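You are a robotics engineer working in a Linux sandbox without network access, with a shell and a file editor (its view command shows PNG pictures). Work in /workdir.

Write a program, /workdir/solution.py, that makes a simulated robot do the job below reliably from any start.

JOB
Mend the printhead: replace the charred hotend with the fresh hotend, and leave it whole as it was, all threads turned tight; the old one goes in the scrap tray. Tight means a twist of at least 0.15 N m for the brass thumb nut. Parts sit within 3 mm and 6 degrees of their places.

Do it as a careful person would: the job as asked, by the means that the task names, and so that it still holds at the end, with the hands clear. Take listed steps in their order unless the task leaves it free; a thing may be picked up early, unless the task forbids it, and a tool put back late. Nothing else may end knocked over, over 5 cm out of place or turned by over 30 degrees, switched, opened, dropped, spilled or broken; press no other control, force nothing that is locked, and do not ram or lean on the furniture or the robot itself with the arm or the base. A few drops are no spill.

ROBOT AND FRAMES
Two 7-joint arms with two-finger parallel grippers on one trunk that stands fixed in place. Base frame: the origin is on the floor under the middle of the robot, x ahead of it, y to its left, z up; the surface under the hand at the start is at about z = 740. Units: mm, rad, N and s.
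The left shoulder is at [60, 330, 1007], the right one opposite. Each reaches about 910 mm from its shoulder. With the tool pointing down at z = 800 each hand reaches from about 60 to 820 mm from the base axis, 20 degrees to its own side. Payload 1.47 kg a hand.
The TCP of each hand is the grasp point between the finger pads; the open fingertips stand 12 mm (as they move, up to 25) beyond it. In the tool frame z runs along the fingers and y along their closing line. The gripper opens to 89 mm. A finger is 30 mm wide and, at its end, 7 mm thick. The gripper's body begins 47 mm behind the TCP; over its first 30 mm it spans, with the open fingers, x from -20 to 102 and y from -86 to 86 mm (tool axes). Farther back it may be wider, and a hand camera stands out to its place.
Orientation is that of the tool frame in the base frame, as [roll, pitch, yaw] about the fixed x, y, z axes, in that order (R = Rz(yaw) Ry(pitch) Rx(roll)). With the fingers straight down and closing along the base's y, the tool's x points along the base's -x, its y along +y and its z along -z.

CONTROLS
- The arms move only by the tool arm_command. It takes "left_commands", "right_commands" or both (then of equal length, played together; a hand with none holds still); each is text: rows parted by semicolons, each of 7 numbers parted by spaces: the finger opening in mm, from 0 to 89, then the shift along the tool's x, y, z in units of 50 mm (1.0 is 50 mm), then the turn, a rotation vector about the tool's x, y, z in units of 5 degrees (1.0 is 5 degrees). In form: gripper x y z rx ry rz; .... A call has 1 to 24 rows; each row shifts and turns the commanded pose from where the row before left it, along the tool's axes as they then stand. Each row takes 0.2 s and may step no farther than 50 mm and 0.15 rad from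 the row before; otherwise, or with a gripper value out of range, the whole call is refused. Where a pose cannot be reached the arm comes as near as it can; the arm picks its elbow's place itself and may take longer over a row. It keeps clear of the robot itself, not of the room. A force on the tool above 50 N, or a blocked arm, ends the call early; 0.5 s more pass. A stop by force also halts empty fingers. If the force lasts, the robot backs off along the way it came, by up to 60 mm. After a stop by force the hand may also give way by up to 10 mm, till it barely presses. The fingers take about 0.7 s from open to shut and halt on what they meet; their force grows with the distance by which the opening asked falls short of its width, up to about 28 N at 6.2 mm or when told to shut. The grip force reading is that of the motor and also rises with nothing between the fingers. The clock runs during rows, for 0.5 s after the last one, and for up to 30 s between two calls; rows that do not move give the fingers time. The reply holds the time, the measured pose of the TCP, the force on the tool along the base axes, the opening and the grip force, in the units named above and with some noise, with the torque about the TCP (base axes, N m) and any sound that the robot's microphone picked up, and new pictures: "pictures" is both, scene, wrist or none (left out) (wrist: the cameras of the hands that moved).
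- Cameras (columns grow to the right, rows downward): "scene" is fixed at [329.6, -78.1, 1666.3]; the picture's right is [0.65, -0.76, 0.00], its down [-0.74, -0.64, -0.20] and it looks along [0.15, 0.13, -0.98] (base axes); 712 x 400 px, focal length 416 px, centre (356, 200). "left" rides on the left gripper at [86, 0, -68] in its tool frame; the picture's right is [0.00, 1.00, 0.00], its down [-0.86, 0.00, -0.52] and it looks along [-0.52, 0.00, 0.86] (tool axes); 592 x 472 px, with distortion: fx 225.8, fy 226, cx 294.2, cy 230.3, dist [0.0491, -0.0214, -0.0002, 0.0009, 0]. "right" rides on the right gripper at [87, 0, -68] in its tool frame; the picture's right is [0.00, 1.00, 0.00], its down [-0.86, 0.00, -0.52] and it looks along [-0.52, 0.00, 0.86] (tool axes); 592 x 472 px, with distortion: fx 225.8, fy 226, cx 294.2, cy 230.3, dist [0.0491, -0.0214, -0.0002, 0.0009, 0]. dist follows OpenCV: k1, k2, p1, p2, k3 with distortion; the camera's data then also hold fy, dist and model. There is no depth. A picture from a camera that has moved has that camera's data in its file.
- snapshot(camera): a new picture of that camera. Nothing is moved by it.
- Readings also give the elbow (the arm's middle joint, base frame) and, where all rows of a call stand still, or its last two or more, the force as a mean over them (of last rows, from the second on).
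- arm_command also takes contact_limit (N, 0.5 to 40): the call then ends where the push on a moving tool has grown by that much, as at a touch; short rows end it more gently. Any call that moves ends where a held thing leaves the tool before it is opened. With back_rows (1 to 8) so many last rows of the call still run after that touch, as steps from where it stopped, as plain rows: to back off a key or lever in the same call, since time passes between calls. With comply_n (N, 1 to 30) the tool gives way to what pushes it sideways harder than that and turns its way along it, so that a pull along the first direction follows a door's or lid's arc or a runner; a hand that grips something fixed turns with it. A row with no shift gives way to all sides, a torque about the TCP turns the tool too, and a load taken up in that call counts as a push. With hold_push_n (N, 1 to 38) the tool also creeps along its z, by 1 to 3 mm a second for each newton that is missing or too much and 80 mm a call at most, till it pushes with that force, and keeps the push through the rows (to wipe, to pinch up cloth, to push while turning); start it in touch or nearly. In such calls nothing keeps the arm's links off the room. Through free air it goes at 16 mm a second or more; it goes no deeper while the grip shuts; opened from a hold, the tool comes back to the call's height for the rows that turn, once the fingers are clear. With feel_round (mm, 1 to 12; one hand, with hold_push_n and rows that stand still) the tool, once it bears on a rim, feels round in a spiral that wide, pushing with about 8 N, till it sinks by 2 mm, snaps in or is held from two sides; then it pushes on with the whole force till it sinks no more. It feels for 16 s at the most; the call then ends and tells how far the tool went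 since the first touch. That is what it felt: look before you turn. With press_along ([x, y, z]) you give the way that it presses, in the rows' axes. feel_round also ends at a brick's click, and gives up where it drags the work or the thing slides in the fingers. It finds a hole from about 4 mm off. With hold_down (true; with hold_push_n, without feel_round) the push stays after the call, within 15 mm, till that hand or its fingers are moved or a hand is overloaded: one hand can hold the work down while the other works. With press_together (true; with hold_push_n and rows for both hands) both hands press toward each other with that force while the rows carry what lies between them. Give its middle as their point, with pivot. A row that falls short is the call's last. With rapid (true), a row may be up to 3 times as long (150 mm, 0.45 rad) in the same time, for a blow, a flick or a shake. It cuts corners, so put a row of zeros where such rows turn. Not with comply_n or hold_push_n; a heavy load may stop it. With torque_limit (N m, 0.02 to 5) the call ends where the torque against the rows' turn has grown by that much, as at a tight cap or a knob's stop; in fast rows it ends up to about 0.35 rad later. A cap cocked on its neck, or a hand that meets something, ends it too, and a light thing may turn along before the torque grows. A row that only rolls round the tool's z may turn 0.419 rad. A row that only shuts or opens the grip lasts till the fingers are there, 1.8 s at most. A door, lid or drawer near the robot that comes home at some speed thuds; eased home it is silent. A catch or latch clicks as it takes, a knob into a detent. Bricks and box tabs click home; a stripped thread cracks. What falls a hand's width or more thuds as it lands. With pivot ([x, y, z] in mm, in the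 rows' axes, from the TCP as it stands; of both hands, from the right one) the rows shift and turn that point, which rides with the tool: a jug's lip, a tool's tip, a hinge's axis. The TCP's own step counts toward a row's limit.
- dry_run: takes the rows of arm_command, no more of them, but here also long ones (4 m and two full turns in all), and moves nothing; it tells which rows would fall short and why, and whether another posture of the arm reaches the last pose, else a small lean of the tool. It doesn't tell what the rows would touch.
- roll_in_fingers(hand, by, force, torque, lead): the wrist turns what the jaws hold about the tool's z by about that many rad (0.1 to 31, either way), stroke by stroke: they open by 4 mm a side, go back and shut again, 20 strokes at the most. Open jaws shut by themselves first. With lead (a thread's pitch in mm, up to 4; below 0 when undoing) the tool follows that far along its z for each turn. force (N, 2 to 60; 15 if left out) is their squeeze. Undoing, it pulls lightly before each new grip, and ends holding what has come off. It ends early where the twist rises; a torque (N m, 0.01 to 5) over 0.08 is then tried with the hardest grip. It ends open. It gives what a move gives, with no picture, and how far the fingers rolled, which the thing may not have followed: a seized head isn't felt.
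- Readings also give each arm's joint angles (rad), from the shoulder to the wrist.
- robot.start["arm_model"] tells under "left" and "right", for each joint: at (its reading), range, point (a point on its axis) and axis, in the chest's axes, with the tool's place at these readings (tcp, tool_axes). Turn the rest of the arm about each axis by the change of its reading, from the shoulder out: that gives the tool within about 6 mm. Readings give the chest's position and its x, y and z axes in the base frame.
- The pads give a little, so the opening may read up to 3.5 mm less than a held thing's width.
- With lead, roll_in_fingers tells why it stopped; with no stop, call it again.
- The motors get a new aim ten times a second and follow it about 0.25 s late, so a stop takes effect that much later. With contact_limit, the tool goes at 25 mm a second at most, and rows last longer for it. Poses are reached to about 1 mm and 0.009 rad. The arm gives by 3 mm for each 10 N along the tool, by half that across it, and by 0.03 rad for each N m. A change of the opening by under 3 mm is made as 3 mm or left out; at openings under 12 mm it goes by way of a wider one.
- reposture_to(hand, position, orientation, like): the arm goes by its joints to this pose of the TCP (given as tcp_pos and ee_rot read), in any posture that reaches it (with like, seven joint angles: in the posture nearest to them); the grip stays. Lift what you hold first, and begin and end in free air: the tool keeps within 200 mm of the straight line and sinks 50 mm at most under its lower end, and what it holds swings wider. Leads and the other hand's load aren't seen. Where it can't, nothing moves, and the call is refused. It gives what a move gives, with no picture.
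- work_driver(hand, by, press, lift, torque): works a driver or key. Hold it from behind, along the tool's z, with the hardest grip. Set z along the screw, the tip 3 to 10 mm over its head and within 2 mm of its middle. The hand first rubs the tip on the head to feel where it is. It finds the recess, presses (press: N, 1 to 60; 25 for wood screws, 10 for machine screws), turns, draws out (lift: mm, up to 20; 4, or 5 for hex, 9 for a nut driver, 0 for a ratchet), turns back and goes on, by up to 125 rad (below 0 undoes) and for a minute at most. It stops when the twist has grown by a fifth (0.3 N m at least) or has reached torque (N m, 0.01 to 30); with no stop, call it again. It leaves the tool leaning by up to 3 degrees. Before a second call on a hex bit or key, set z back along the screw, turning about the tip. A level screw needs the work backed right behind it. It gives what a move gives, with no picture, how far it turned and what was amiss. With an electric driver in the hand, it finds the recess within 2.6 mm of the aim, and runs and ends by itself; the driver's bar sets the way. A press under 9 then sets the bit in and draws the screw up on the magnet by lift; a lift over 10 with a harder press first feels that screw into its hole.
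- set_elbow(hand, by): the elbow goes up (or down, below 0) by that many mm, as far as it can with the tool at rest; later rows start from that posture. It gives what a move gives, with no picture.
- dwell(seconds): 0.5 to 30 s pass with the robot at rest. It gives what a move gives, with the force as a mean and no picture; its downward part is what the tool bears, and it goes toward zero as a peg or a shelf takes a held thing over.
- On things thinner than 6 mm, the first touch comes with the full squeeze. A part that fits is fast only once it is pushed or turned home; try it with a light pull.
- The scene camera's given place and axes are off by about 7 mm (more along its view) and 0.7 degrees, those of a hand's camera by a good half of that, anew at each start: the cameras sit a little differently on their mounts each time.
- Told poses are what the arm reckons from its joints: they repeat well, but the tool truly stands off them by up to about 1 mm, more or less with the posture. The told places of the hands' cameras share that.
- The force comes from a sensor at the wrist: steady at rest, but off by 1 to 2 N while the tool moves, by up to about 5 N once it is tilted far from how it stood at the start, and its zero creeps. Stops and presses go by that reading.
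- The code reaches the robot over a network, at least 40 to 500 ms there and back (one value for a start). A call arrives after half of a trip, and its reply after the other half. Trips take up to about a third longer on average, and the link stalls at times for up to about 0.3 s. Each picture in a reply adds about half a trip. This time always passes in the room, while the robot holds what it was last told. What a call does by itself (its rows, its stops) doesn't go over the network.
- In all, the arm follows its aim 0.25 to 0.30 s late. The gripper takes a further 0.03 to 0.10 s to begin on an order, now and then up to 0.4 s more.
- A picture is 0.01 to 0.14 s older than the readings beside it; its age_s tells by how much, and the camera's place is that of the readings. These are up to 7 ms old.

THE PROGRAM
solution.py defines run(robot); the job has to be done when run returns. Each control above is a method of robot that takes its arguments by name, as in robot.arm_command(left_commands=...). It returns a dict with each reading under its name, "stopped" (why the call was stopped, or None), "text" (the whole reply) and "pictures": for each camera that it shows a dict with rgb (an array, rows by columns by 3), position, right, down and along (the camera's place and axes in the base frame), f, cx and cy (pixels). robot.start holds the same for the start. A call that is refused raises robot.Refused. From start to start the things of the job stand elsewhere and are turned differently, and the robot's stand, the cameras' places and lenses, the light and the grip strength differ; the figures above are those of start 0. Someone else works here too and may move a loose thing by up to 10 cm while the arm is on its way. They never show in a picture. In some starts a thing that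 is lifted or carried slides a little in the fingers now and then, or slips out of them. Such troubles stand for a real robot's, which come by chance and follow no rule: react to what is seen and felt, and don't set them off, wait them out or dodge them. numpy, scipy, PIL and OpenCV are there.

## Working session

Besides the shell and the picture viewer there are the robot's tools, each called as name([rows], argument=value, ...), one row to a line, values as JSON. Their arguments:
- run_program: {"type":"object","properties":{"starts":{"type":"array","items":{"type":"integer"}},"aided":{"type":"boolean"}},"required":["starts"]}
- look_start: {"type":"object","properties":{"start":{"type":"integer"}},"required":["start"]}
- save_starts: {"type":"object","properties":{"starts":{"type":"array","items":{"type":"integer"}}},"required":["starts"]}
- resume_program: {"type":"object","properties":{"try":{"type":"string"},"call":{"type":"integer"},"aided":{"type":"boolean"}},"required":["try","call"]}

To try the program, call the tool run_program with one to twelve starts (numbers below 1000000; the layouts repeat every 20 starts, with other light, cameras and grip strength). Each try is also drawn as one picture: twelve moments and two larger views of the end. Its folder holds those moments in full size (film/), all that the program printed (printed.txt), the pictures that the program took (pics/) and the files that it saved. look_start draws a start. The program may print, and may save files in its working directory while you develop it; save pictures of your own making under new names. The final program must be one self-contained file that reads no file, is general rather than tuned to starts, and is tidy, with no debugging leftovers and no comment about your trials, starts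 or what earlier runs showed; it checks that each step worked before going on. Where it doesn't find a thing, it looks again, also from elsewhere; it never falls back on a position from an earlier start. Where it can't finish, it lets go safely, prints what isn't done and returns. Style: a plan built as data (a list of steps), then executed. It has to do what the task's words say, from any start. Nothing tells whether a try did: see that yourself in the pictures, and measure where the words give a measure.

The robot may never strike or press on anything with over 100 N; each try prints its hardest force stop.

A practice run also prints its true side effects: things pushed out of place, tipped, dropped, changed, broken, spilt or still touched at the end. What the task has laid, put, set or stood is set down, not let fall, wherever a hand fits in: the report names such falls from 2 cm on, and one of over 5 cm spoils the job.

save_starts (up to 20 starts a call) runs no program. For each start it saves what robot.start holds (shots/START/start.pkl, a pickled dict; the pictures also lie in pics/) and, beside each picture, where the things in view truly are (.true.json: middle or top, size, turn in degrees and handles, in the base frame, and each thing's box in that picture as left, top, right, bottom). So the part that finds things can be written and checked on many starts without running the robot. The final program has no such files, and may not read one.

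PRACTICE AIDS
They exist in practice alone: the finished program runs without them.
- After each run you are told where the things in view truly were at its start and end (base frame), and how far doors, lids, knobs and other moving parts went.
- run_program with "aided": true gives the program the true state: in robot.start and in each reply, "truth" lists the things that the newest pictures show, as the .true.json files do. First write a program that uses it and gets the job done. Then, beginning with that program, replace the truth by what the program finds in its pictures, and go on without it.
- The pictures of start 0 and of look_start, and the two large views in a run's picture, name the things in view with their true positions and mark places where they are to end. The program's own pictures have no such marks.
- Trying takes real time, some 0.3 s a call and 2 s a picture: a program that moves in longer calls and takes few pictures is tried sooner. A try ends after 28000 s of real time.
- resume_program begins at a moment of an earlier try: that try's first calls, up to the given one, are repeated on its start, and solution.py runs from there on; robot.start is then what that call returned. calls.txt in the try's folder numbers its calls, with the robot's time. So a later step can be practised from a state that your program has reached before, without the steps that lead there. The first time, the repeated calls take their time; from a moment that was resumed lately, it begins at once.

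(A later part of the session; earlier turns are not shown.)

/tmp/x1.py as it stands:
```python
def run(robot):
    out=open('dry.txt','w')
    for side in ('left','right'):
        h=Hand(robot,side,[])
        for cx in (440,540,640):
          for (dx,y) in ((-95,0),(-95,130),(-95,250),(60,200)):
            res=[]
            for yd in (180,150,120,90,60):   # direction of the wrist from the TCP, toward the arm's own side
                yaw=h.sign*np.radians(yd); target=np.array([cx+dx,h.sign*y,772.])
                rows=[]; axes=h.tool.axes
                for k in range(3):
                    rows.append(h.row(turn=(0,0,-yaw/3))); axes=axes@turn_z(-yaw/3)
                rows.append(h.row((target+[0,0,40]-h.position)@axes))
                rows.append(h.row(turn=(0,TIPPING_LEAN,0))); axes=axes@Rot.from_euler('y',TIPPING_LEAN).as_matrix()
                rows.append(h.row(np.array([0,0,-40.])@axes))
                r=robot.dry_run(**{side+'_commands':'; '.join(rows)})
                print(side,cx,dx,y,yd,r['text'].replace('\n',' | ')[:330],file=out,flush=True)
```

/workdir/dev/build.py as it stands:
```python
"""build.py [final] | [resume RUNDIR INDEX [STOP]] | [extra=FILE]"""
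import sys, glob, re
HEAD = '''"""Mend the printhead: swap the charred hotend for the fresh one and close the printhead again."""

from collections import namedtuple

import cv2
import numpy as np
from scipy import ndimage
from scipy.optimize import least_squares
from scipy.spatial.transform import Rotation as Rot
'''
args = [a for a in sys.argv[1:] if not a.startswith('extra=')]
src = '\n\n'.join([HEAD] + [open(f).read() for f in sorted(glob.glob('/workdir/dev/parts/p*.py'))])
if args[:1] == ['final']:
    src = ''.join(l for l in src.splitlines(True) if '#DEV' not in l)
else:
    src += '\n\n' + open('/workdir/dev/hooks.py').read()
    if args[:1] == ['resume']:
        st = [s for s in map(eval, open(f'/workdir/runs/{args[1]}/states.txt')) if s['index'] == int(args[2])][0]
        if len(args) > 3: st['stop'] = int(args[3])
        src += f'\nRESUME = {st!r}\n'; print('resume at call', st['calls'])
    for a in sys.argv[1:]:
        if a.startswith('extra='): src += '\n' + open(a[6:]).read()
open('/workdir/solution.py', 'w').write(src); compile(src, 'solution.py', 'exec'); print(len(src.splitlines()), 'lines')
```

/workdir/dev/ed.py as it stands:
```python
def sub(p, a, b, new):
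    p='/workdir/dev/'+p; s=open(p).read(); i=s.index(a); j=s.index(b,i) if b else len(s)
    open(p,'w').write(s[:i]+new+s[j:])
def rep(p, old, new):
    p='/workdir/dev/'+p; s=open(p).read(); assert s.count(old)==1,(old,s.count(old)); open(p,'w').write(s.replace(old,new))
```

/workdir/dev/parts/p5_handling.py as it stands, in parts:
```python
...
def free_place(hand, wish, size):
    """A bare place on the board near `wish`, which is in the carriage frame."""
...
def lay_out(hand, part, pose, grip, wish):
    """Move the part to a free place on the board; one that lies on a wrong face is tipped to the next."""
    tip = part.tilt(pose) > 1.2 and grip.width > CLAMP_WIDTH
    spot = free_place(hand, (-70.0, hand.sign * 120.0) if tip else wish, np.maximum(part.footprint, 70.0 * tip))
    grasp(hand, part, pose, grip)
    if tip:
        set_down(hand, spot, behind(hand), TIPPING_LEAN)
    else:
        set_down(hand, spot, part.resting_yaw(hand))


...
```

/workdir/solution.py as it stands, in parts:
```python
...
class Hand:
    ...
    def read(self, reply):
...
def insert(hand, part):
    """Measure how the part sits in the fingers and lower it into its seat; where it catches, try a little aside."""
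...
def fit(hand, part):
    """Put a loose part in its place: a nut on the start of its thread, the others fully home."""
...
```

run_program(starts=[0], aided=true)

```text
start 0: the program ran to its end; ended at 23 s after 120 calls; force stops 0; side effects: none; picture: runs/011_start0/film.png
truly, at the start (base frame, mm): fresh hotend middle [492.0, -155.0, 760.0], turned -132.0 degrees; hotend clamp middle [540.0, 20.0, 783.0], turned -90.0 degrees; brass thumb nut middle [540.0, 47.0, 797.0], turned -90.0 degrees; brass thumb nut middle [540.0, -7.0, 797.0], turned -90.0 degrees; charred hotend middle [516.0, 20.0, 776.0], turned -90.0 degrees; scrap top [540.0, 210.0, 753.0], turned -90.0 degrees; scrap tray middle [540.0, 210.0, 761.0], turned -90.0 degrees; printhead carriage middle [540.0, 20.0, 776.0], turned -90.0 degrees; printhead service board middle [540.0, 20.0, 752.0], turned -90.0 degrees; printhead leaflet middle [805.0, 20.0, 873.0], turned -90.0 degrees
truly, at the end (base frame, mm): fresh hotend middle [492.0, -155.0, 760.0], turned -132.0 degrees; hotend clamp middle [540.0, 20.0, 783.0], turned -90.0 degrees; brass thumb nut middle [540.0, 47.0, 797.0], turned -90.0 degrees; brass thumb nut middle [540.0, -7.0, 797.0], turned -90.0 degrees; charred hotend middle [516.0, 20.0, 776.0], turned -90.0 degrees; scrap top [540.0, 210.0, 753.0], turned -90.0 degrees; scrap tray middle [540.0, 210.0, 761.0], turned -90.0 degrees; printhead carriage middle [540.0, 20.0, 776.0], turned -90.0 degrees; printhead service board middle [540.0, 20.0, 752.0], turned -90.0 degrees; printhead leaflet middle [805.0, 20.0, 873.0], turned -90.0 degrees
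```

```bash
cd /workdir/runs/011_start0; head -3 dry.txt; python3 - <<'E'
import collections
T=collections.OrderedDict()
for l in open('dry.txt'):
    p=l.split(None,5); T.setdefault(tuple(p[:4]),[]).append((p[4],p[5]))
import re
for k,v in T.items():
    print(k,[(a,'ok' if 'short' not in t and 'not' not in t else re.findall(r'rows? [\d, a-z]*?\d',t)[:1]) for a,t in v])
E
cut -d' ' -f6- dry.txt | sed 's/[0-9.]\+/N/g' | sort | uniq -c | sort -rn | cut -c1-360 | head
```

```text
left 440 -95 0 180 every row is in reach
left 440 -95 0 150 every row is in reach
left 440 -95 0 120 every row is in reach
('left', '440', '-95', '0') [('180', 'ok'), ('150', 'ok'), ('120', 'ok'), ('90', 'ok'), ('60', 'ok')]
('left', '440', '-95', '130') [('180', 'ok'), ('150', 'ok'), ('120', 'ok'), ('90', 'ok'), ('60', 'ok')]
('left', '440', '-95', '250') [('180', ['row 6']), ('150', ['row 6']), ('120', 'ok'), ('90', 'ok'), ('60', 'ok')]
('left', '440', '60', '200') [('180', 'ok'), ('150', 'ok'), ('120', 'ok'), ('90', 'ok'), ('60', 'ok')]
('left', '540', '-95', '0') [('180', 'ok'), ('150', 'ok'), ('120', 'ok'), ('90', 'ok'), ('60', 'ok')]
('left', '540', '-95', '130') [('180', 'ok'), ('150', 'ok'), ('120', 'ok'), ('90', 'ok'), ('60', 'ok')]
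('left', '540', '-95', '250') [('180', 'ok'), ('150', 'ok'), ('120', 'ok'), ('90', 'ok'), ('60', 'ok')]
('left', '540', '60', '200') [('180', 'ok'), ('150', 'ok'), ('120', 'ok'), ('90', 'ok'), ('60', 'ok')]
('left', '640', '-95', '0') [('180', 'ok'), ('150', 'ok'), ('120', 'ok'), ('90', 'ok'), ('60', 'ok')]
('left', '640', '-95', '130') [('180', 'ok'), ('150', 'ok'), ('120', 'ok'), ('90', 'ok'), ('60', 'ok')]
('left', '640', '-95', '250') [('180', 'ok'), ('150', 'ok'), ('120', 'ok'), ('90', 'ok'), ('60', 'ok')]
('left', '640', '60', '200') [('180', 'ok'), ('150', 'ok'), ('120', 'ok'), ('90', 'ok'), ('60', ['row 5'])]
('right', '440', '-95', '0') [('180', 'ok'), ('150', 'ok'), ('120', 'ok'), ('90', 'ok'), ('60', 'ok')]
('right', '440', '-95', '130') [('180', 'ok'), ('150', ['row 6']), ('120', 'ok'), ('90', 'ok'), ('60', 'ok')]
('right', '440', '-95', '250') [('180', 'ok'), ('150', ['row 5']), ('120', ['row 5']), ('90', 'ok'), ('60', 'ok')]
('right', '440', '60', '200') [('180', 'ok'), ('150', 'ok'), ('120', 'ok'), ('90', 'ok'), ('60', 'ok')]
('right', '540', '-95', '0') [('180', 'ok'), ('150', 'ok'), ('120', 'ok'), ('90', 'ok'), ('60', 'ok')]
('right', '540', '-95', '130') [('180', 'ok'), ('150', 'ok'), ('120', 'ok'), ('90', 'ok'), ('60', 'ok')]
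('right', '540', '-95', '250') [('180', 'ok'), ('150', 'ok'), ('120', 'ok'), ('90', 'ok'), ('60', 'ok')]
('right', '540', '60', '200') [('180', 'ok'), ('150', 'ok'), ('120', 'ok'), ('90', 'ok'), ('60', 'ok')]
('right', '640', '-95', '0') [('180', 'ok'), ('150', 'ok'), ('120', 'ok'), ('90', 'ok'), ('60', 'ok')]
('right', '640', '-95', '130') [('180', 'ok'), ('150', 'ok'), ('120', 'ok'), ('90', 'ok'), ('60', 'ok')]
('right', '640', '-95', '250') [('180', 'ok'), ('150', 'ok'), ('120', 'ok'), ('90', 'ok'), ('60', 'ok')]
('right', '640', '60', '200') [('180', 'ok'), ('150', 'ok'), ('120', 'ok'), ('90', 'ok'), ('60', ['row 5'])]
    113 every row is in reach
      2 right hand would fall short: row N, N (row N: the arm would meet the robot's body; short by N mm and N rad; another posture of the arm reaches the last pose)
      2 left hand would fall short: row N (row N: the arm would meet the robot's body; short by N mm and N rad; another posture of the arm reaches the last pose)
      1 right hand would fall short: row N, N (row N: the arm is stretched; short by N mm and N rad; no clear posture reaches the last pose from here; it does with the tool turned by [N, -N, -N] rad about the base axes)
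      1 right hand would fall short: row N (row N: the arm would meet the robot's body; short by N mm and N rad; another posture of the arm reaches the last pose)
      1 left hand would fall short: row N, N (row N: the arm is stretched; short by N mm and N rad; no clear posture reaches the last pose from here; it does with the tool turned by [-N, -N, N] rad about the base axes)
```

```bash
cd /workdir/dev; python3 - <<'E'
import sys; sys.path.insert(0,'/workdir/dev')
from ed import sub, rep
rep('parts/p5_handling.py','''    spot = free_place(hand, (-70.0, hand.sign * 120.0) if tip else wish, np.maximum''','''    if tip:
        wish = (-85.0, np.copysign(110.0, -hand.carriage.origin[1]))
    spot = free_place(hand, wish, np.maximum''')
E
wc -l parts/*.py; echo "DROPS.update(p=0.4, seed=1)" > /tmp/x1.py; python3 build.py extra=/tmp/x1.py; python3 -m pyflakes ../solution.py 2>&1 | head
```

```text
  122 parts/p0_model.py
  152 parts/p1_view.py
  107 parts/p2_find.py
   36 parts/p2b_find.py
   96 parts/p2c_fit.py
  145 parts/p3_hand.py
  208 parts/p4_parts.py
  261 parts/p5_handling.py
  240 parts/p6_steps.py
   63 parts/p7_plan.py
 1430 total
1554 lines
python3.13: No module named pyflakes
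```

```bash
cd /workdir/dev; cat > lint.py <<'E'
import ast, sys, builtins, symtable, collections
src=open('/workdir/solution.py').read(); top=symtable.symtable(src,'s','exec')
defined={s.get_name() for s in top.get_symbols() if s.is_assigned() or s.is_imported()}|set(dir(builtins))
used=collections.Counter()
def walk(t):
    for s in t.get_symbols():
        if s.is_referenced() and (s.is_global() or t is top):
            used[s.get_name()]+=1
            if s.get_name() not in defined: print('undefined',s.get_name(),'in',t.get_name())
    for c in t.get_children(): walk(c)
walk(top)
print('unused:',[n for n in defined-set(dir(builtins)) if not used[n] and n!='run'])
print('long lines:',[i+1 for i,l in enumerate(src.splitlines()) if len(l)>120][:40] if 'DEV' not in src else '-')
E
python3 lint.py
```

```text
unused: ['time', 'base64']
long lines: -
```

run_program(starts=[2,3,6], aided=true)

```text
start 2: the program ran to its end; ended at 1111 s after 738 calls; force stops 0; side effects: none; picture: runs/012_start2/film.png
truly, at the start (base frame, mm): fresh hotend middle [488.0, -199.0, 760.0], turned -152.0 degrees; hotend clamp middle [540.0, -30.0, 783.0], turned -90.0 degrees; brass thumb nut middle [540.0, -3.0, 797.0], turned -90.0 degrees; brass thumb nut middle [540.0, -57.0, 797.0], turned -90.0 degrees; charred hotend middle [516.0, -30.0, 776.0], turned -90.0 degrees; scrap top [540.0, 160.0, 753.0], turned -90.0 degrees; scrap tray middle [540.0, 160.0, 761.0], turned -90.0 degrees; printhead carriage middle [540.0, -30.0, 776.0], turned -90.0 degrees; printhead service board middle [540.0, -30.0, 752.0], turned -90.0 degrees
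truly, at the end (base frame, mm): fresh hotend middle [470.0, -161.0, 760.0], turned -90.0 degrees; brass thumb nut middle [539.0, 54.0, 756.0], turned -7.0 degrees; brass thumb nut middle [540.0, -114.0, 756.0], turned -98.0 degrees; charred hotend middle [542.0, 160.0, 764.0], turned -90.0 degrees; scrap top [540.0, 160.0, 753.0], turned -90.0 degrees; scrap tray middle [540.0, 160.0, 761.0], turned -90.0 degrees; printhead carriage middle [540.0, -30.0, 776.0], turned -90.0 degrees
seat the fresh hotend: the fresh hotend stands too high
seat the fresh hotend: dev drop of the fresh hotend
seat the fresh hotend: the fresh hotend stands too high
seat the fresh hotend: the fresh hotend stands too high
seat the fresh hotend: the fresh hotend stands too high
seat the fresh hotend: the fresh hotend stands too high
seat the fresh hotend: the fresh hotend stands too high
seat the fresh hotend: the fresh hotend does not go into its place
Not done: seat the fresh hotend; put the clamp back; screw the right thumb nut on tight; screw the left thumb nut on tight

start 3: the program ran to its end; ended at 675 s after 422 calls; force stops 0; side effects: none; picture: runs/012_start3/film.png
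truly, at the start (base frame, mm): fresh hotend middle [441.0, -250.0, 760.0], turned 134.0 degrees; hotend clamp middle [490.0, -80.0, 783.0], turned -90.0 degrees; brass thumb nut middle [490.0, -53.0, 797.0], turned -90.0 degrees; brass thumb nut middle [490.0, -107.0, 797.0], turned -90.0 degrees; charred hotend middle [466.0, -80.0, 776.0], turned -90.0 degrees; scrap top [490.0, 110.0, 753.0], turned -90.0 degrees; scrap tray middle [490.0, 110.0, 761.0], turned -90.0 degrees; printhead carriage middle [490.0, -80.0, 776.0], turned -90.0 degrees; printhead service board middle [490.0, -80.0, 752.0], turned -90.0 degrees
truly, at the end (base frame, mm): fresh hotend middle [402.0, -84.0, 760.0], turned 176.0 degrees; hotend clamp middle [385.0, -79.0, 756.0], turned -93.0 degrees; brass thumb nut middle [491.0, 4.0, 756.0], turned -11.0 degrees; brass thumb nut middle [490.0, -163.0, 756.0], turned -98.0 degrees; charred hotend middle [493.0, 110.0, 764.0], turned -90.0 degrees; scrap top [490.0, 110.0, 753.0], turned -90.0 degrees; scrap tray middle [490.0, 110.0, 761.0], turned -90.0 degrees; printhead carriage middle [490.0, -80.0, 776.0], turned -90.0 degrees; printhead service board middle [490.0, -80.0, 752.0], turned -90.0 degrees
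take off the left thumb nut: dev drop of the left thumb nut
seat the fresh hotend: the fresh hotend stands too high
seat the fresh hotend: dev drop of the fresh hotend
seat the fresh hotend: the fresh hotend stands too high
seat the fresh hotend: the fresh hotend slipped out of the fingers
seat the fresh hotend: the fingers do not get round the fresh hotend
seat the fresh hotend: the fingers do not get round the fresh hotend
seat the fresh hotend: the fingers do not get round the fresh hotend
seat the fresh hotend: the fingers do not get round the fresh hotend
Not done: seat the fresh hotend; put the clamp back; screw the right thumb nut on tight; screw the left thumb nut on tight

start 6: the program ran to its end; ended at 1368 s after 851 calls; force stops 0; side effects: ph fresh is still touched; picture: runs/012_start6/film.png
truly, at the start (base frame, mm): fresh hotend middle [567.0, -163.0, 760.0], turned -171.0 degrees; hotend clamp middle [640.0, 20.0, 783.0], turned -90.0 degrees; brass thumb nut middle [640.0, 47.0, 797.0], turned -90.0 degrees; brass thumb nut middle [640.0, -7.0, 797.0], turned -90.0 degrees; charred hotend middle [616.0, 20.0, 776.0], turned -90.0 degrees; scrap top [640.0, 210.0, 753.0], turned -90.0 degrees; scrap tray middle [640.0, 210.0, 761.0], turned -90.0 degrees; printhead carriage middle [640.0, 20.0, 776.0], turned -90.0 degrees; printhead service board middle [640.0, 20.0, 752.0], turned -90.0 degrees
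truly, at the end (base frame, mm): fresh hotend middle [402.0, -332.0, 999.0], turned 153.0 degrees; hotend clamp middle [526.0, 18.0, 756.0], turned -66.0 degrees; brass thumb nut middle [640.0, 105.0, 756.0], turned -8.0 degrees; brass thumb nut middle [640.0, -64.0, 756.0], turned -52.0 degrees; charred hotend middle [640.0, 209.0, 764.0], turned -90.0 degrees; scrap top [640.0, 210.0, 753.0], turned -90.0 degrees; scrap tray middle [640.0, 210.0, 761.0], turned -90.0 degrees
take off the right thumb nut: dev drop of the right thumb nut
take off the left thumb nut: dev drop of the left thumb nut
take off the clamp: dev drop of the clamp
take off the clamp: the clamp is not to be seen
take off the clamp: the clamp is not to be seen
take off the clamp: the clamp is not to be seen
take off the clamp: the clamp is not to be seen
take off the clamp: the clamp is not to be seen
seat the fresh hotend: the fresh hotend stands too high
seat the fresh hotend: dev drop of the fresh hotend
seat the fresh hotend: the fresh hotend stands too high
seat the fresh hotend: the fresh hotend stands too high
seat the fresh hotend: the fingers do not get round the fresh hotend
seat the fresh hotend: the fresh hotend stands too high
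seat the fresh hotend: the fresh hotend stands too high
seat the fresh hotend: the fresh hotend stands too high
Not done: seat the fresh hotend; put the clamp back; screw the right thumb nut on tight; screw the left thumb nut on tight
```

```bash
cd /workdir/dev; wc -l parts/*; cat /workdir/runs/012_start2/log.txt | cut -c1-220 | grep '^#' | head -150
```

```text
  122 parts/p0_model.py
  152 parts/p1_view.py
  107 parts/p2_find.py
   36 parts/p2b_find.py
   96 parts/p2c_fit.py
  145 parts/p3_hand.py
  208 parts/p4_parts.py
  261 parts/p5_handling.py
  240 parts/p6_steps.py
   63 parts/p7_plan.py
 1430 total
# start
# STEP 0 clear the right hand after call 0 t 0.0
# STEP 1 find the printhead with the left hand after call 1 t 2.8
# 2 look l [426.1, 181.2, 1052.6] fresh[488,-199,760]y-152t0 clamp[540,-30,783]y-90t0 nut[540,-3,797]y-90t0 nut[540,-57,797]y-90t0 char[516,-30,776]y-90t0 tray[540,160,761]y-90t0 car[540,-30,776]y-90t0
# 4 look l [553.6, -20.1, 918.7] fresh[488,-199,760]y-152t0 clamp[540,-30,783]y-90t0 nut[540,-3,797]y-90t0 nut[540,-57,797]y-90t0 char[516,-30,776]y-90t0 car[540,-30,776]y-90t0 tray[540,160,761]y-90t0
# 7 look l [581.8, -22.5, 850.2] fresh[488,-199,760]y-152t0 clamp[540,-30,783]y-90t0 nut[540,-3,797]y-90t0 nut[540,-57,797]y-90t0 char[516,-30,776]y-90t0 car[540,-30,776]y-90t0 tray[540,160,761]y-90t0
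# 9 look l [551.2, -5.7, 850.6] fresh[488,-199,760]y-152t0 clamp[540,-30,783]y-90t0 nut[540,-3,797]y-90t0 nut[540,-57,797]y-90t0 char[516,-30,776]y-90t0 car[540,-30,776]y-90t0 tray[540,160,761]y-90t0
# 11 look l [533.7, -36.4, 851.3] fresh[488,-199,760]y-152t0 clamp[540,-30,783]y-90t0 nut[540,-3,797]y-90t0 nut[540,-57,797]y-90t0 char[516,-30,776]y-90t0 car[540,-30,776]y-90t0 tray[540,160,761]y-90t0
# 13 look l [564.1, -53.2, 850.5] fresh[488,-199,760]y-152t0 clamp[540,-30,783]y-90t0 nut[540,-3,797]y-90t0 nut[540,-57,797]y-90t0 char[516,-30,776]y-90t0 car[540,-30,776]y-90t0 tray[540,160,761]y-90t0
# top left thumb nut True 0.96
# STEP 2 clear the left hand after call 17 t 29.2
# STEP 3 find the printhead with the right hand after call 19 t 34.8
# 21 look r [555.5, -29.9, 918.9] fresh[488,-199,760]y-152t0 clamp[540,-30,783]y-90t0 nut[540,-3,797]y-90t0 nut[540,-57,797]y-90t0 char[516,-30,776]y-90t0 car[540,-30,776]y-90t0 tray[540,160,761]y-90t0
# 24 look r [582.0, -25.4, 852.2] fresh[488,-199,760]y-152t0 clamp[540,-30,783]y-90t0 nut[540,-3,797]y-90t0 nut[540,-57,797]y-90t0 char[516,-30,776]y-90t0 car[540,-30,776]y-90t0 tray[540,160,761]y-90t0
# 26 look r [560.9, -52.8, 852.3] fresh[488,-199,760]y-152t0 clamp[540,-30,783]y-90t0 nut[540,-3,797]y-90t0 nut[540,-57,797]y-90t0 char[516,-30,776]y-90t0 car[540,-30,776]y-90t0 tray[540,160,761]y-90t0
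# 28 look r [532.8, -33.2, 851.8] fresh[488,-199,760]y-152t0 clamp[540,-30,783]y-90t0 nut[540,-3,797]y-90t0 nut[540,-57,797]y-90t0 char[516,-30,776]y-90t0 car[540,-30,776]y-90t0 tray[540,160,761]y-90t0
# 30 look r [553.6, -3.4, 852.3] fresh[488,-199,760]y-152t0 clamp[540,-30,783]y-90t0 nut[540,-3,797]y-90t0 nut[540,-57,797]y-90t0 char[516,-30,776]y-90t0 car[540,-30,776]y-90t0 tray[540,160,761]y-90t0
# top right thumb nut True 0.4
# STEP 4 take off the right thumb nut after call 34 t 60.2
# 36 look r [520.1, -29.6, 855.2] fresh[488,-199,760]y-152t0 clamp[540,-30,783]y-90t0 nut[540,-3,797]y-90t0 nut[540,-57,797]y-90t0 char[516,-30,776]y-90t0 car[540,-30,776]y-90t0 tray[540,160,761]y-90t0
# carriage [-0.04 -0.1   0.  ] 0.107
# grip [0. 0. 0.] 180.0 (25.0, 3.6, 0.0, True) cost -2.999 clear 3.393
# 38 look r [495.4, -114.2, 915.5] fresh[488,-199,760]y-152t0 clamp[540,-30,783]y-90t0 nut[540,-3,797]y-90t0 nut[540,-57,797]y-90t0 char[516,-30,776]y-90t0 car[540,-30,776]y-90t0 tray[540,160,761]y-90t0
# free place [  0.  -83.7   0. ]
# set down True 0.846
# STEP 5 clear the right hand after call 80 t 147.9
# STEP 6 take off the left thumb nut after call 82 t 151.5
# 84 look l [520.4, -30.7, 854.6] fresh[488,-199,760]y-152t0 clamp[540,-30,783]y-90t0 nut[540,-3,797]y-90t0 nut[540,-114,756]y-98t0 char[516,-30,776]y-90t0 car[540,-30,776]y-90t0 tray[540,160,761]y-90t0
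# carriage [-0.06  0.03  0.  ] 0.267
# grip [0. 0. 0.] 180.0 (25.0, 3.6, 0.0, True) cost -2.999 clear 3.393
# 86 look l [495.1, 53.4, 914.4] fresh[488,-199,760]y-152t0 clamp[540,-30,783]y-90t0 nut[540,-3,797]y-90t0 nut[540,-114,756]y-98t0 char[516,-30,776]y-90t0 car[540,-30,776]y-90t0 tray[540,160,761]y-90t0
# free place [-0.  83.7  0. ]
# set down True 1.068
# STEP 7 take off the clamp after call 128 t 241.6
# 131 look l [520.2, -30.8, 854.9] fresh[488,-199,760]y-152t0 clamp[540,-30,783]y-90t0 nut[539,54,756]y-7t0 nut[540,-114,756]y-98t0 char[516,-30,776]y-90t0 car[540,-30,776]y-90t0 tray[540,160,761]y-90t0
# carriage [-0.08 -0.17  0.  ] 0.232
# grip [0. 0. 0.] -180.0 (69.0, np.float64(2.3), np.float64(-0.0), True) cost -2.999 clear 20.7
# 133 look l [397.9, -30.4, 915.5] fresh[488,-199,760]y-152t0 clamp[540,-30,783]y-90t0 nut[539,54,756]y-7t0 nut[540,-114,756]y-98t0 char[516,-30,776]y-90t0 car[540,-30,776]y-90t0 tray[540,160,761]y-90t0
# free place [-97.   0.   0.]
# set down True -0.302
# STEP 8 lay the charred hotend in the scrap tray after call 147 t 267.8
# 150 look l [539.1, 99.7, 939.0] fresh[488,-199,760]y-152t0 clamp[443,-31,756]y-90t0 nut[539,54,756]y-7t0 nut[540,-114,756]y-98t0 char[516,-30,776]y-90t0 tray[540,160,761]y-90t0 car[540,-30,776]y-90t0
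# 152 look l [519.1, -30.8, 855.4] fresh[488,-199,760]y-152t0 clamp[443,-31,756]y-90t0 nut[539,54,756]y-7t0 nut[540,-114,756]y-98t0 char[516,-30,776]y-90t0 car[540,-30,776]y-90t0 tray[540,160,761]y-90t0
# carriage [-0.27  0.26  0.  ] 0.182
# grip [-28.   0.   0.] -180.0 (16.0, 6.6, 0.0, True) cost -3.0 clear 9.4
# set down True 0.052
# 171 look l [539.5, 99.5, 940.2] fresh[488,-199,760]y-152t0 clamp[443,-31,756]y-90t0 nut[539,54,756]y-7t0 nut[540,-114,756]y-98t0 char[542,160,764]y-90t0 tray[540,160,761]y-90t0 car[540,-30,776]y-90t0
# 174 look l [553.9, 136.9, 845.9] fresh[488,-199,760]y-152t0 clamp[443,-31,756]y-90t0 nut[539,54,756]y-7t0 nut[540,-114,756]y-98t0 char[542,160,764]y-90t0 tray[540,160,761]y-90t0 car[540,-30,776]y-90t0
# 176 look l [520.7, 148.2, 846.0] fresh[488,-199,760]y-152t0 clamp[443,-31,756]y-90t0 nut[539,54,756]y-7t0 nut[540,-114,756]y-98t0 char[542,160,764]y-90t0 tray[540,160,761]y-90t0 car[540,-30,776]y-90t0
# 178 look l [531.2, 182.1, 845.9] fresh[488,-199,760]y-152t0 clamp[443,-31,756]y-90t0 nut[539,54,756]y-7t0 nut[540,-114,756]y-98t0 char[542,160,764]y-90t0 tray[540,160,761]y-90t0 car[540,-30,776]y-90t0
# 180 look l [564.7, 171.7, 845.9] fresh[488,-199,760]y-152t0 clamp[443,-31,756]y-90t0 nut[539,54,756]y-7t0 nut[540,-114,756]y-98t0 char[542,160,764]y-90t0 tray[540,160,761]y-90t0 car[540,-30,776]y-90t0
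# fit [0.65 0.2  0.53 1.48]
# LOCATED char [  3.53 189.78  15.42] az 1 tilt 2 rating 1.484 ('err', [0.6, -0.4, 1.4], -90.0, 0)
# grip [-28.   0.  -0.] -179.0 (16.0, 6.6, 0.0, True) cost 11.534 clear 7.854
# STEP 9 clear the left hand after call 180 t 311.4
# STEP 10 seat the fresh hotend after call 182 t 320.5
# 184 look r [520.0, -30.5, 855.0] fresh[488,-199,760]y-152t0 clamp[443,-31,756]y-90t0 nut[539,54,756]y-7t0 nut[540,-114,756]y-98t0 char[542,160,764]y-90t0 car[540,-30,776]y-90t0 tray[540,160,761]y-90t0
# carriage [-0.32 -0.04  0.  ] 0.141
# 186 look r [470.5, -160.0, 915.9] fresh[488,-199,760]y-152t0 clamp[443,-31,756]y-90t0 nut[539,54,756]y-7t0 nut[540,-114,756]y-98t0 char[542,160,764]y-90t0 car[540,-30,776]y-90t0 tray[540,160,761]y-90t0
# sightings [[-63.0, -152.0]]
# 189 look r [501.3, -175.9, 846.6] fresh[488,-199,760]y-152t0 clamp[443,-31,756]y-90t0 nut[539,54,756]y-7t0 nut[540,-114,756]y-98t0 char[542,160,764]y-90t0 car[540,-30,776]y-90t0 tray[540,160,761]y-90t0
# 191 look r [483.5, -206.4, 846.8] fresh[488,-199,760]y-152t0 clamp[443,-31,756]y-90t0 nut[539,54,756]y-7t0 nut[540,-114,756]y-98t0 char[542,160,764]y-90t0 car[540,-30,776]y-90t0 tray[540,160,761]y-90t0
# 193 look r [453.2, -188.6, 845.7] fresh[488,-199,760]y-152t0 clamp[443,-31,756]y-90t0 nut[539,54,756]y-7t0 nut[540,-114,756]y-98t0 char[542,160,764]y-90t0 car[540,-30,776]y-90t0 tray[540,160,761]y-90t0
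# 195 look r [472.0, -157.8, 847.5] fresh[488,-199,760]y-152t0 clamp[443,-31,756]y-90t0 nut[539,54,756]y-7t0 nut[540,-114,756]y-98t0 char[542,160,764]y-90t0 car[540,-30,776]y-90t0 tray[540,160,761]y-90t0
# fit [0.66 0.81 0.68 2.1 ]
# LOCATED fresh [ -52.28 -168.99   11.14] az -61 tilt 2 rating 2.1 ('err', [-0.2, -0.2, 1.5], -152.0, 0)
# grip [-28.  -0.   0.] 119.0 (16.0, 6.6, 0.0, True) cost -2.792 clear 4.4
# 207 look r [487.5, -30.5, 812.0] fresh[515,-30,793]y-89t0 clamp[443,-31,756]y-90t0 nut[539,54,756]y-7t0 nut[540,-114,756]y-98t0 char[542,160,764]y-90t0 car[540,-30,776]y-90t0 tray[540,160,761]y-90t0
# carriage [0.14 0.08 0.  ] 0.151
# in hand [-0.12 -0.12  0.  ] 0.599
# held fresh hotend [0.13 0.13 0.  ]
# insert fresh hotend [0. 0. 0.] True [ 0.63 -0.2   5.04]
# insert fresh hotend [0. 0. 0.] True [-0.07 -0.6   0.04]
# top fresh hotend True 6.3
# TROUBLE the fresh hotend stands too high
# 228 look r [520.4, -30.1, 855.8] fresh[464,-39,772]y-104t126 clamp[443,-31,756]y-90t0 nut[539,54,756]y-7t0 nut[540,-114,756]y-98t0 char[542,160,764]y-90t0 car[540,-30,776]y-90t0 tray[540,160,761]y-90t0
# carriage [-0.16  0.03  0.  ] 0.087
# 231 look r [507.3, -5.7, 846.2] fresh[464,-39,772]y-104t126 clamp[443,-31,756]y-90t0 nut[539,54,756]y-7t0 nut[540,-114,756]y-98t0 char[542,160,764]y-90t0 car[540,-30,776]y-90t0 tray[540,160,761]y-90t0
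# 233 look r [492.1, -36.9, 846.3] fresh[464,-39,772]y-104t126 clamp[443,-31,756]y-90t0 nut[539,54,756]y-7t0 nut[540,-114,756]y-98t0 char[542,160,764]y-90t0 car[540,-30,776]y-90t0 tray[540,160,761]y-90t0
# 235 look r [524.3, -53.5, 846.9] fresh[464,-39,772]y-104t126 clamp[443,-31,756]y-90t0 nut[539,54,756]y-7t0 nut[540,-114,756]y-98t0 char[542,160,764]y-90t0 car[540,-30,776]y-90t0 tray[540,160,761]y-90t0
# 237 look r [539.3, -21.5, 846.1] fresh[464,-39,772]y-104t126 clamp[443,-31,756]y-90t0 nut[539,54,756]y-7t0 nut[540,-114,756]y-98t0 char[542,160,764]y-90t0 car[540,-30,776]y-90t0 tray[540,160,761]y-90t0
# fit [0.66 0.82 0.69 2.13]
# LOCATED fresh [-76.02  -9.34  23.66] az 176 tilt 10 rating 2.126 ('err', [-0.4, -0.4, 2.0], -104.0, 126)
# grip [26.  0.  0.] -4.0 (22.0, 2.0, 5.3, False) cost 2.38 clear 12.603
# 239 look r [513.0, -144.4, 915.6] fresh[464,-39,772]y-104t126 clamp[443,-31,756]y-90t0 nut[539,54,756]y-7t0 nut[540,-114,756]y-98t0 char[542,160,764]y-90t0 car[540,-30,776]y-90t0 tray[540,160,761]y-90t0
# free place [ -70. -130.    0.]
# set down True -0.458
# 256 look r [463.6, -135.8, 846.1] fresh[470,-160,760]y90t126 clamp[443,-31,756]y-90t0 nut[539,54,756]y-7t0 nut[540,-114,756]y-98t0 char[542,160,764]y-90t0 car[540,-30,776]y-90t0 tray[540,160,761]y-90t0
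# 258 look r [445.1, -165.4, 846.6] fresh[470,-160,760]y90t126 clamp[443,-31,756]y-90t0 nut[539,54,756]y-7t0 nut[540,-114,756]y-98t0 char[542,160,764]y-90t0 car[540,-30,776]y-90t0 tray[540,160,761]y-90t0
# 260 look r [475.0, -184.8, 845.9] fresh[470,-160,760]y90t126 clamp[443,-31,756]y-90t0 nut[539,54,756]y-7t0 nut[540,-114,756]y-98t0 char[542,160,764]y-90t0 car[540,-30,776]y-90t0 tray[540,160,761]y-90t0
# 262 look r [493.4, -153.9, 846.1] fresh[470,-160,760]y90t126 clamp[443,-31,756]y-90t0 nut[539,54,756]y-7t0 nut[540,-114,756]y-98t0 char[542,160,764]y-90t0 car[540,-30,776]y-90t0 tray[540,160,761]y-90t0
# fit [0.63 0.79 0.65 2.02]
# LOCATED fresh [ -69.64 -130.46   10.81] az -0 tilt 2 rating 2.016 ('err', [0.2, -0.5, 1.2], 90.0, 126)
# grip [-28.  -0.   0.] 180.0 (16.0, 6.6, 0.0, True) cost -1.85 clear 4.4
# DROPPED fresh hotend [ -97.51 -130.79   59.64]
# TROUBLE dev drop of the fresh hotend
# 275 look r [519.4, -29.8, 855.2] fresh[465,-157,760]y91t109 clamp[443,-31,756]y-90t0 nut[539,54,756]y-7t0 nut[540,-114,756]y-98t0 char[542,160,764]y-90t0 car[540,-30,776]y-90t0 tray[540,160,761]y-90t0
# carriage [ 0.43 -0.05  0.  ] 0.172
# 277 look r [470.5, -161.1, 915.3] fresh[465,-157,760]y91t109 clamp[443,-31,756]y-90t0 nut[539,54,756]y-7t0 nut[540,-114,756]y-98t0 char[542,160,764]y-90t0 car[540,-30,776]y-90t0 tray[540,160,761]y-90t0
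# sightings [[-96.0, -127.0]]
# 280 look r [467.5, -147.1, 846.6] fresh[465,-157,760]y91t109 clamp[443,-31,756]y-90t0 nut[539,54,756]y-7t0 nut[540,-114,756]y-98t0 char[542,160,764]y-90t0 car[540,-30,776]y-90t0 tray[540,160,761]y-90t0
# 282 look r [453.8, -180.2, 846.0] fresh[465,-157,760]y91t109 clamp[443,-31,756]y-90t0 nut[539,54,756]y-7t0 nut[540,-114,756]y-98t0 char[542,160,764]y-90t0 car[540,-30,776]y-90t0 tray[540,160,761]y-90t0
# 284 look r [422.1, -167.1, 847.0] fresh[465,-157,760]y91t109 clamp[443,-31,756]y-90t0 nut[539,54,756]y-7t0 nut[540,-114,756]y-98t0 char[542,160,764]y-90t0 car[540,-30,776]y-90t0 tray[540,160,761]y-90t0
# 286 look r [434.6, -133.8, 846.2] fresh[465,-157,760]y91t109 clamp[443,-31,756]y-90t0 nut[539,54,756]y-7t0 nut[540,-114,756]y-98t0 char[542,160,764]y-90t0 car[540,-30,776]y-90t0 tray[540,160,761]y-90t0
# fit [0.68 0.79 0.66 2.05]
# LOCATED fresh [ -75.29 -126.46   11.12] az 1 tilt 2 rating 2.054 ('err', [0.1, 0.3, 1.5], 91.0, 109)
# grip [-28.  -0.   0.] -180.0 (16.0, 6.6, 0.0, True) cost -2.288 clear 4.4
# 298 look r [488.1, -30.3, 811.6] fresh[516,-30,792]y91t109 clamp[443,-31,756]y-90t0 nut[539,54,756]y-7t0 nut[540,-114,756]y-98t0 char[542,160,764]y-90t0 car[540,-30,776]y-90t0 tray[540,160,761]y-90t0
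# carriage [-0.16  0.16  0.  ] 0.166
# in hand [-2.81  0.08  0.02] 0.61
# held fresh hotend [ 2.81 -0.08  0.  ]
# insert fresh hotend [0. 0. 0.] True [ 0.37 -0.47  5.56]
# insert fresh hotend [0. 0. 0.] True [-0.05  0.83  6.36]
# insert fresh hotend [0.7 0.  0. ] True [-0.93 -0.48  5.76]
# insert fresh hotend [-0.7  0.   0. ] True [ 0.17 -0.57  3.76]
# insert fresh hotend [1.4 0.  0. ] True [-1.64 -0.09  4.96]
# insert fresh hotend [-1.4  0.   0. ] True [ 1.37 -0.65  3.26]
# insert fresh hotend [2.2 0.  0. ] True [-1.74 -0.19  4.76]
# insert fresh hotend [-2.2  0.   0. ] True [ 2.17 -0.54 -0.04]
# top fresh hotend True 6.7
# TROUBLE the fresh hotend stands too high
# 355 look r [519.7, -30.1, 855.3] fresh[493,-39,772]y-65t130 clamp[443,-31,756]y-90t0 nut[539,54,756]y-7t0 nut[540,-114,756]y-98t0 char[542,160,764]y-90t0 car[540,-30,776]y-90t0 tray[540,160,761]y-90t0
# carriage [-0.29 -0.08  0.  ] 0.12
# 358 look r [507.3, -5.8, 845.6] fresh[493,-39,772]y-65t130 clamp[443,-31,756]y-90t0 nut[539,54,756]y-7t0 nut[540,-114,756]y-98t0 char[542,160,764]y-90t0 car[540,-30,776]y-90t0 tray[540,160,761]y-90t0
# 360 look r [492.5, -39.4, 846.1] fresh[493,-39,772]y-65t130 clamp[443,-31,756]y-90t0 nut[539,54,756]y-7t0 nut[540,-114,756]y-98t0 char[542,160,764]y-90t0 car[540,-30,776]y-90t0 tray[540,160,761]y-90t0
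# 362 look r [526.3, -52.7, 847.3] fresh[493,-39,772]y-65t130 clamp[443,-31,756]y-90t0 nut[539,54,756]y-7t0 nut[540,-114,756]y-98t0 char[542,160,764]y-90t0 car[540,-30,776]y-90t0 tray[540,160,761]y-90t0
# 364 look r [538.7, -19.8, 846.3] fresh[493,-39,772]y-65t130 clamp[443,-31,756]y-90t0 nut[539,54,756]y-7t0 nut[540,-114,756]y-98t0 char[542,160,764]y-90t0 car[540,-30,776]y-90t0 tray[540,160,761]y-90t0
# fit [0.66 0.85 0.74 2.23]
# LOCATED fresh [-46.47  -9.17  23.65] az -156 tilt 1 rating 2.226 ('err', [0.1, -0.2, 2.0], -65.0, 130)
# grip [16. -0. -0.] 24.0 (22.0, 2.0, 4.8, False) cost 7.023 clear -0.204
# 366 look r [512.4, -143.3, 915.3] fresh[493,-39,772]y-65t130 clamp[443,-31,756]y-90t0 nut[539,54,756]y-7t0 nut[540,-114,756]y-98t0 char[542,160,764]y-90t0 car[540,-30,776]y-90t0 tray[540,160,761]y-90t0
# free place [ -70. -130.    0.]
# set down True -0.143
# 383 look r [463.4, -135.8, 846.5] fresh[468,-160,760]y90t129 clamp[443,-31,756]y-90t0 nut[539,54,756]y-7t0 nut[540,-114,756]y-98t0 char[542,160,764]y-90t0 car[540,-30,776]y-90t0 tray[540,160,761]y-90t0
# 385 look r [445.6, -165.0, 846.2] fresh[468,-160,760]y90t129 clamp[443,-31,756]y-90t0 nut[539,54,756]y-7t0 nut[540,-114,756]y-98t0 char[542,160,764]y-90t0 car[540,-30,776]y-90t0 tray[540,160,761]y-90t0
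# 387 look r [476.7, -184.1, 846.7] fresh[468,-160,760]y90t129 clamp[443,-31,756]y-90t0 nut[539,54,756]y-7t0 nut[540,-114,756]y-98t0 char[542,160,764]y-90t0 car[540,-30,776]y-90t0 tray[540,160,761]y-90t0
# 389 look r [493.9, -152.9, 846.5] fresh[468,-160,760]y90t129 clamp[443,-31,756]y-90t0 nut[539,54,756]y-7t0 nut[540,-114,756]y-98t0 char[542,160,764]y-90t0 car[540,-30,776]y-90t0 tray[540,160,761]y-90t0
# fit [0.64 0.79 0.67 2.06]
# LOCATED fresh [ -71.17 -129.88   11.15] az -0 tilt 2 rating 2.065 ('err', [0.7, 0.0, 1.5], 90.0, 129)
# grip [-28.   0.   0.] 180.0 (16.0, 6.6, 0.0, True) cost -2.005 clear 4.4
# 401 look r [487.8, -29.7, 812.1] fresh[515,-30,793]y91t129 clamp[443,-31,756]y-90t0 nut[539,54,756]y-7t0 nut[540,-114,756]y-98t0 char[542,160,764]y-90t0 car[540,-30,776]y-90t0 tray[540,160,761]y-90t0
# carriage [0.67 0.05 0.  ] 0.161
# in hand [ 0.   -0.25 -0.  ] 0.615
# held fresh hotend [0.   0.25 0.  ]
# insert fresh hotend [0. 0. 0.] True [-0.48 -0.26 -0.05]
# top fresh hotend True 6.6
# TROUBLE the fresh hotend stands too high
# 416 look r [520.3, -29.6, 855.4] fresh[473,-26,772]y114t57 clamp[432,-31,756]y-95t0 nut[539,54,756]y-7t0 nut[540,-114,756]y-98t0 char[542,160,764]y-90t0 car[540,-30,776]y-90t0 tray[540,160,761]y-90t0
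# carriage [-0.59 -0.11  0.  ] 0.125
# 419 look r [508.0, -6.4, 846.0] fresh[473,-26,772]y114t57 clamp[432,-31,756]y-95t0 nut[539,54,756]y-7t0 nut[540,-114,756]y-98t0 char[542,160,764]y-90t0 car[540,-30,776]y-90t0 tray[540,160,761]y-90t0
```

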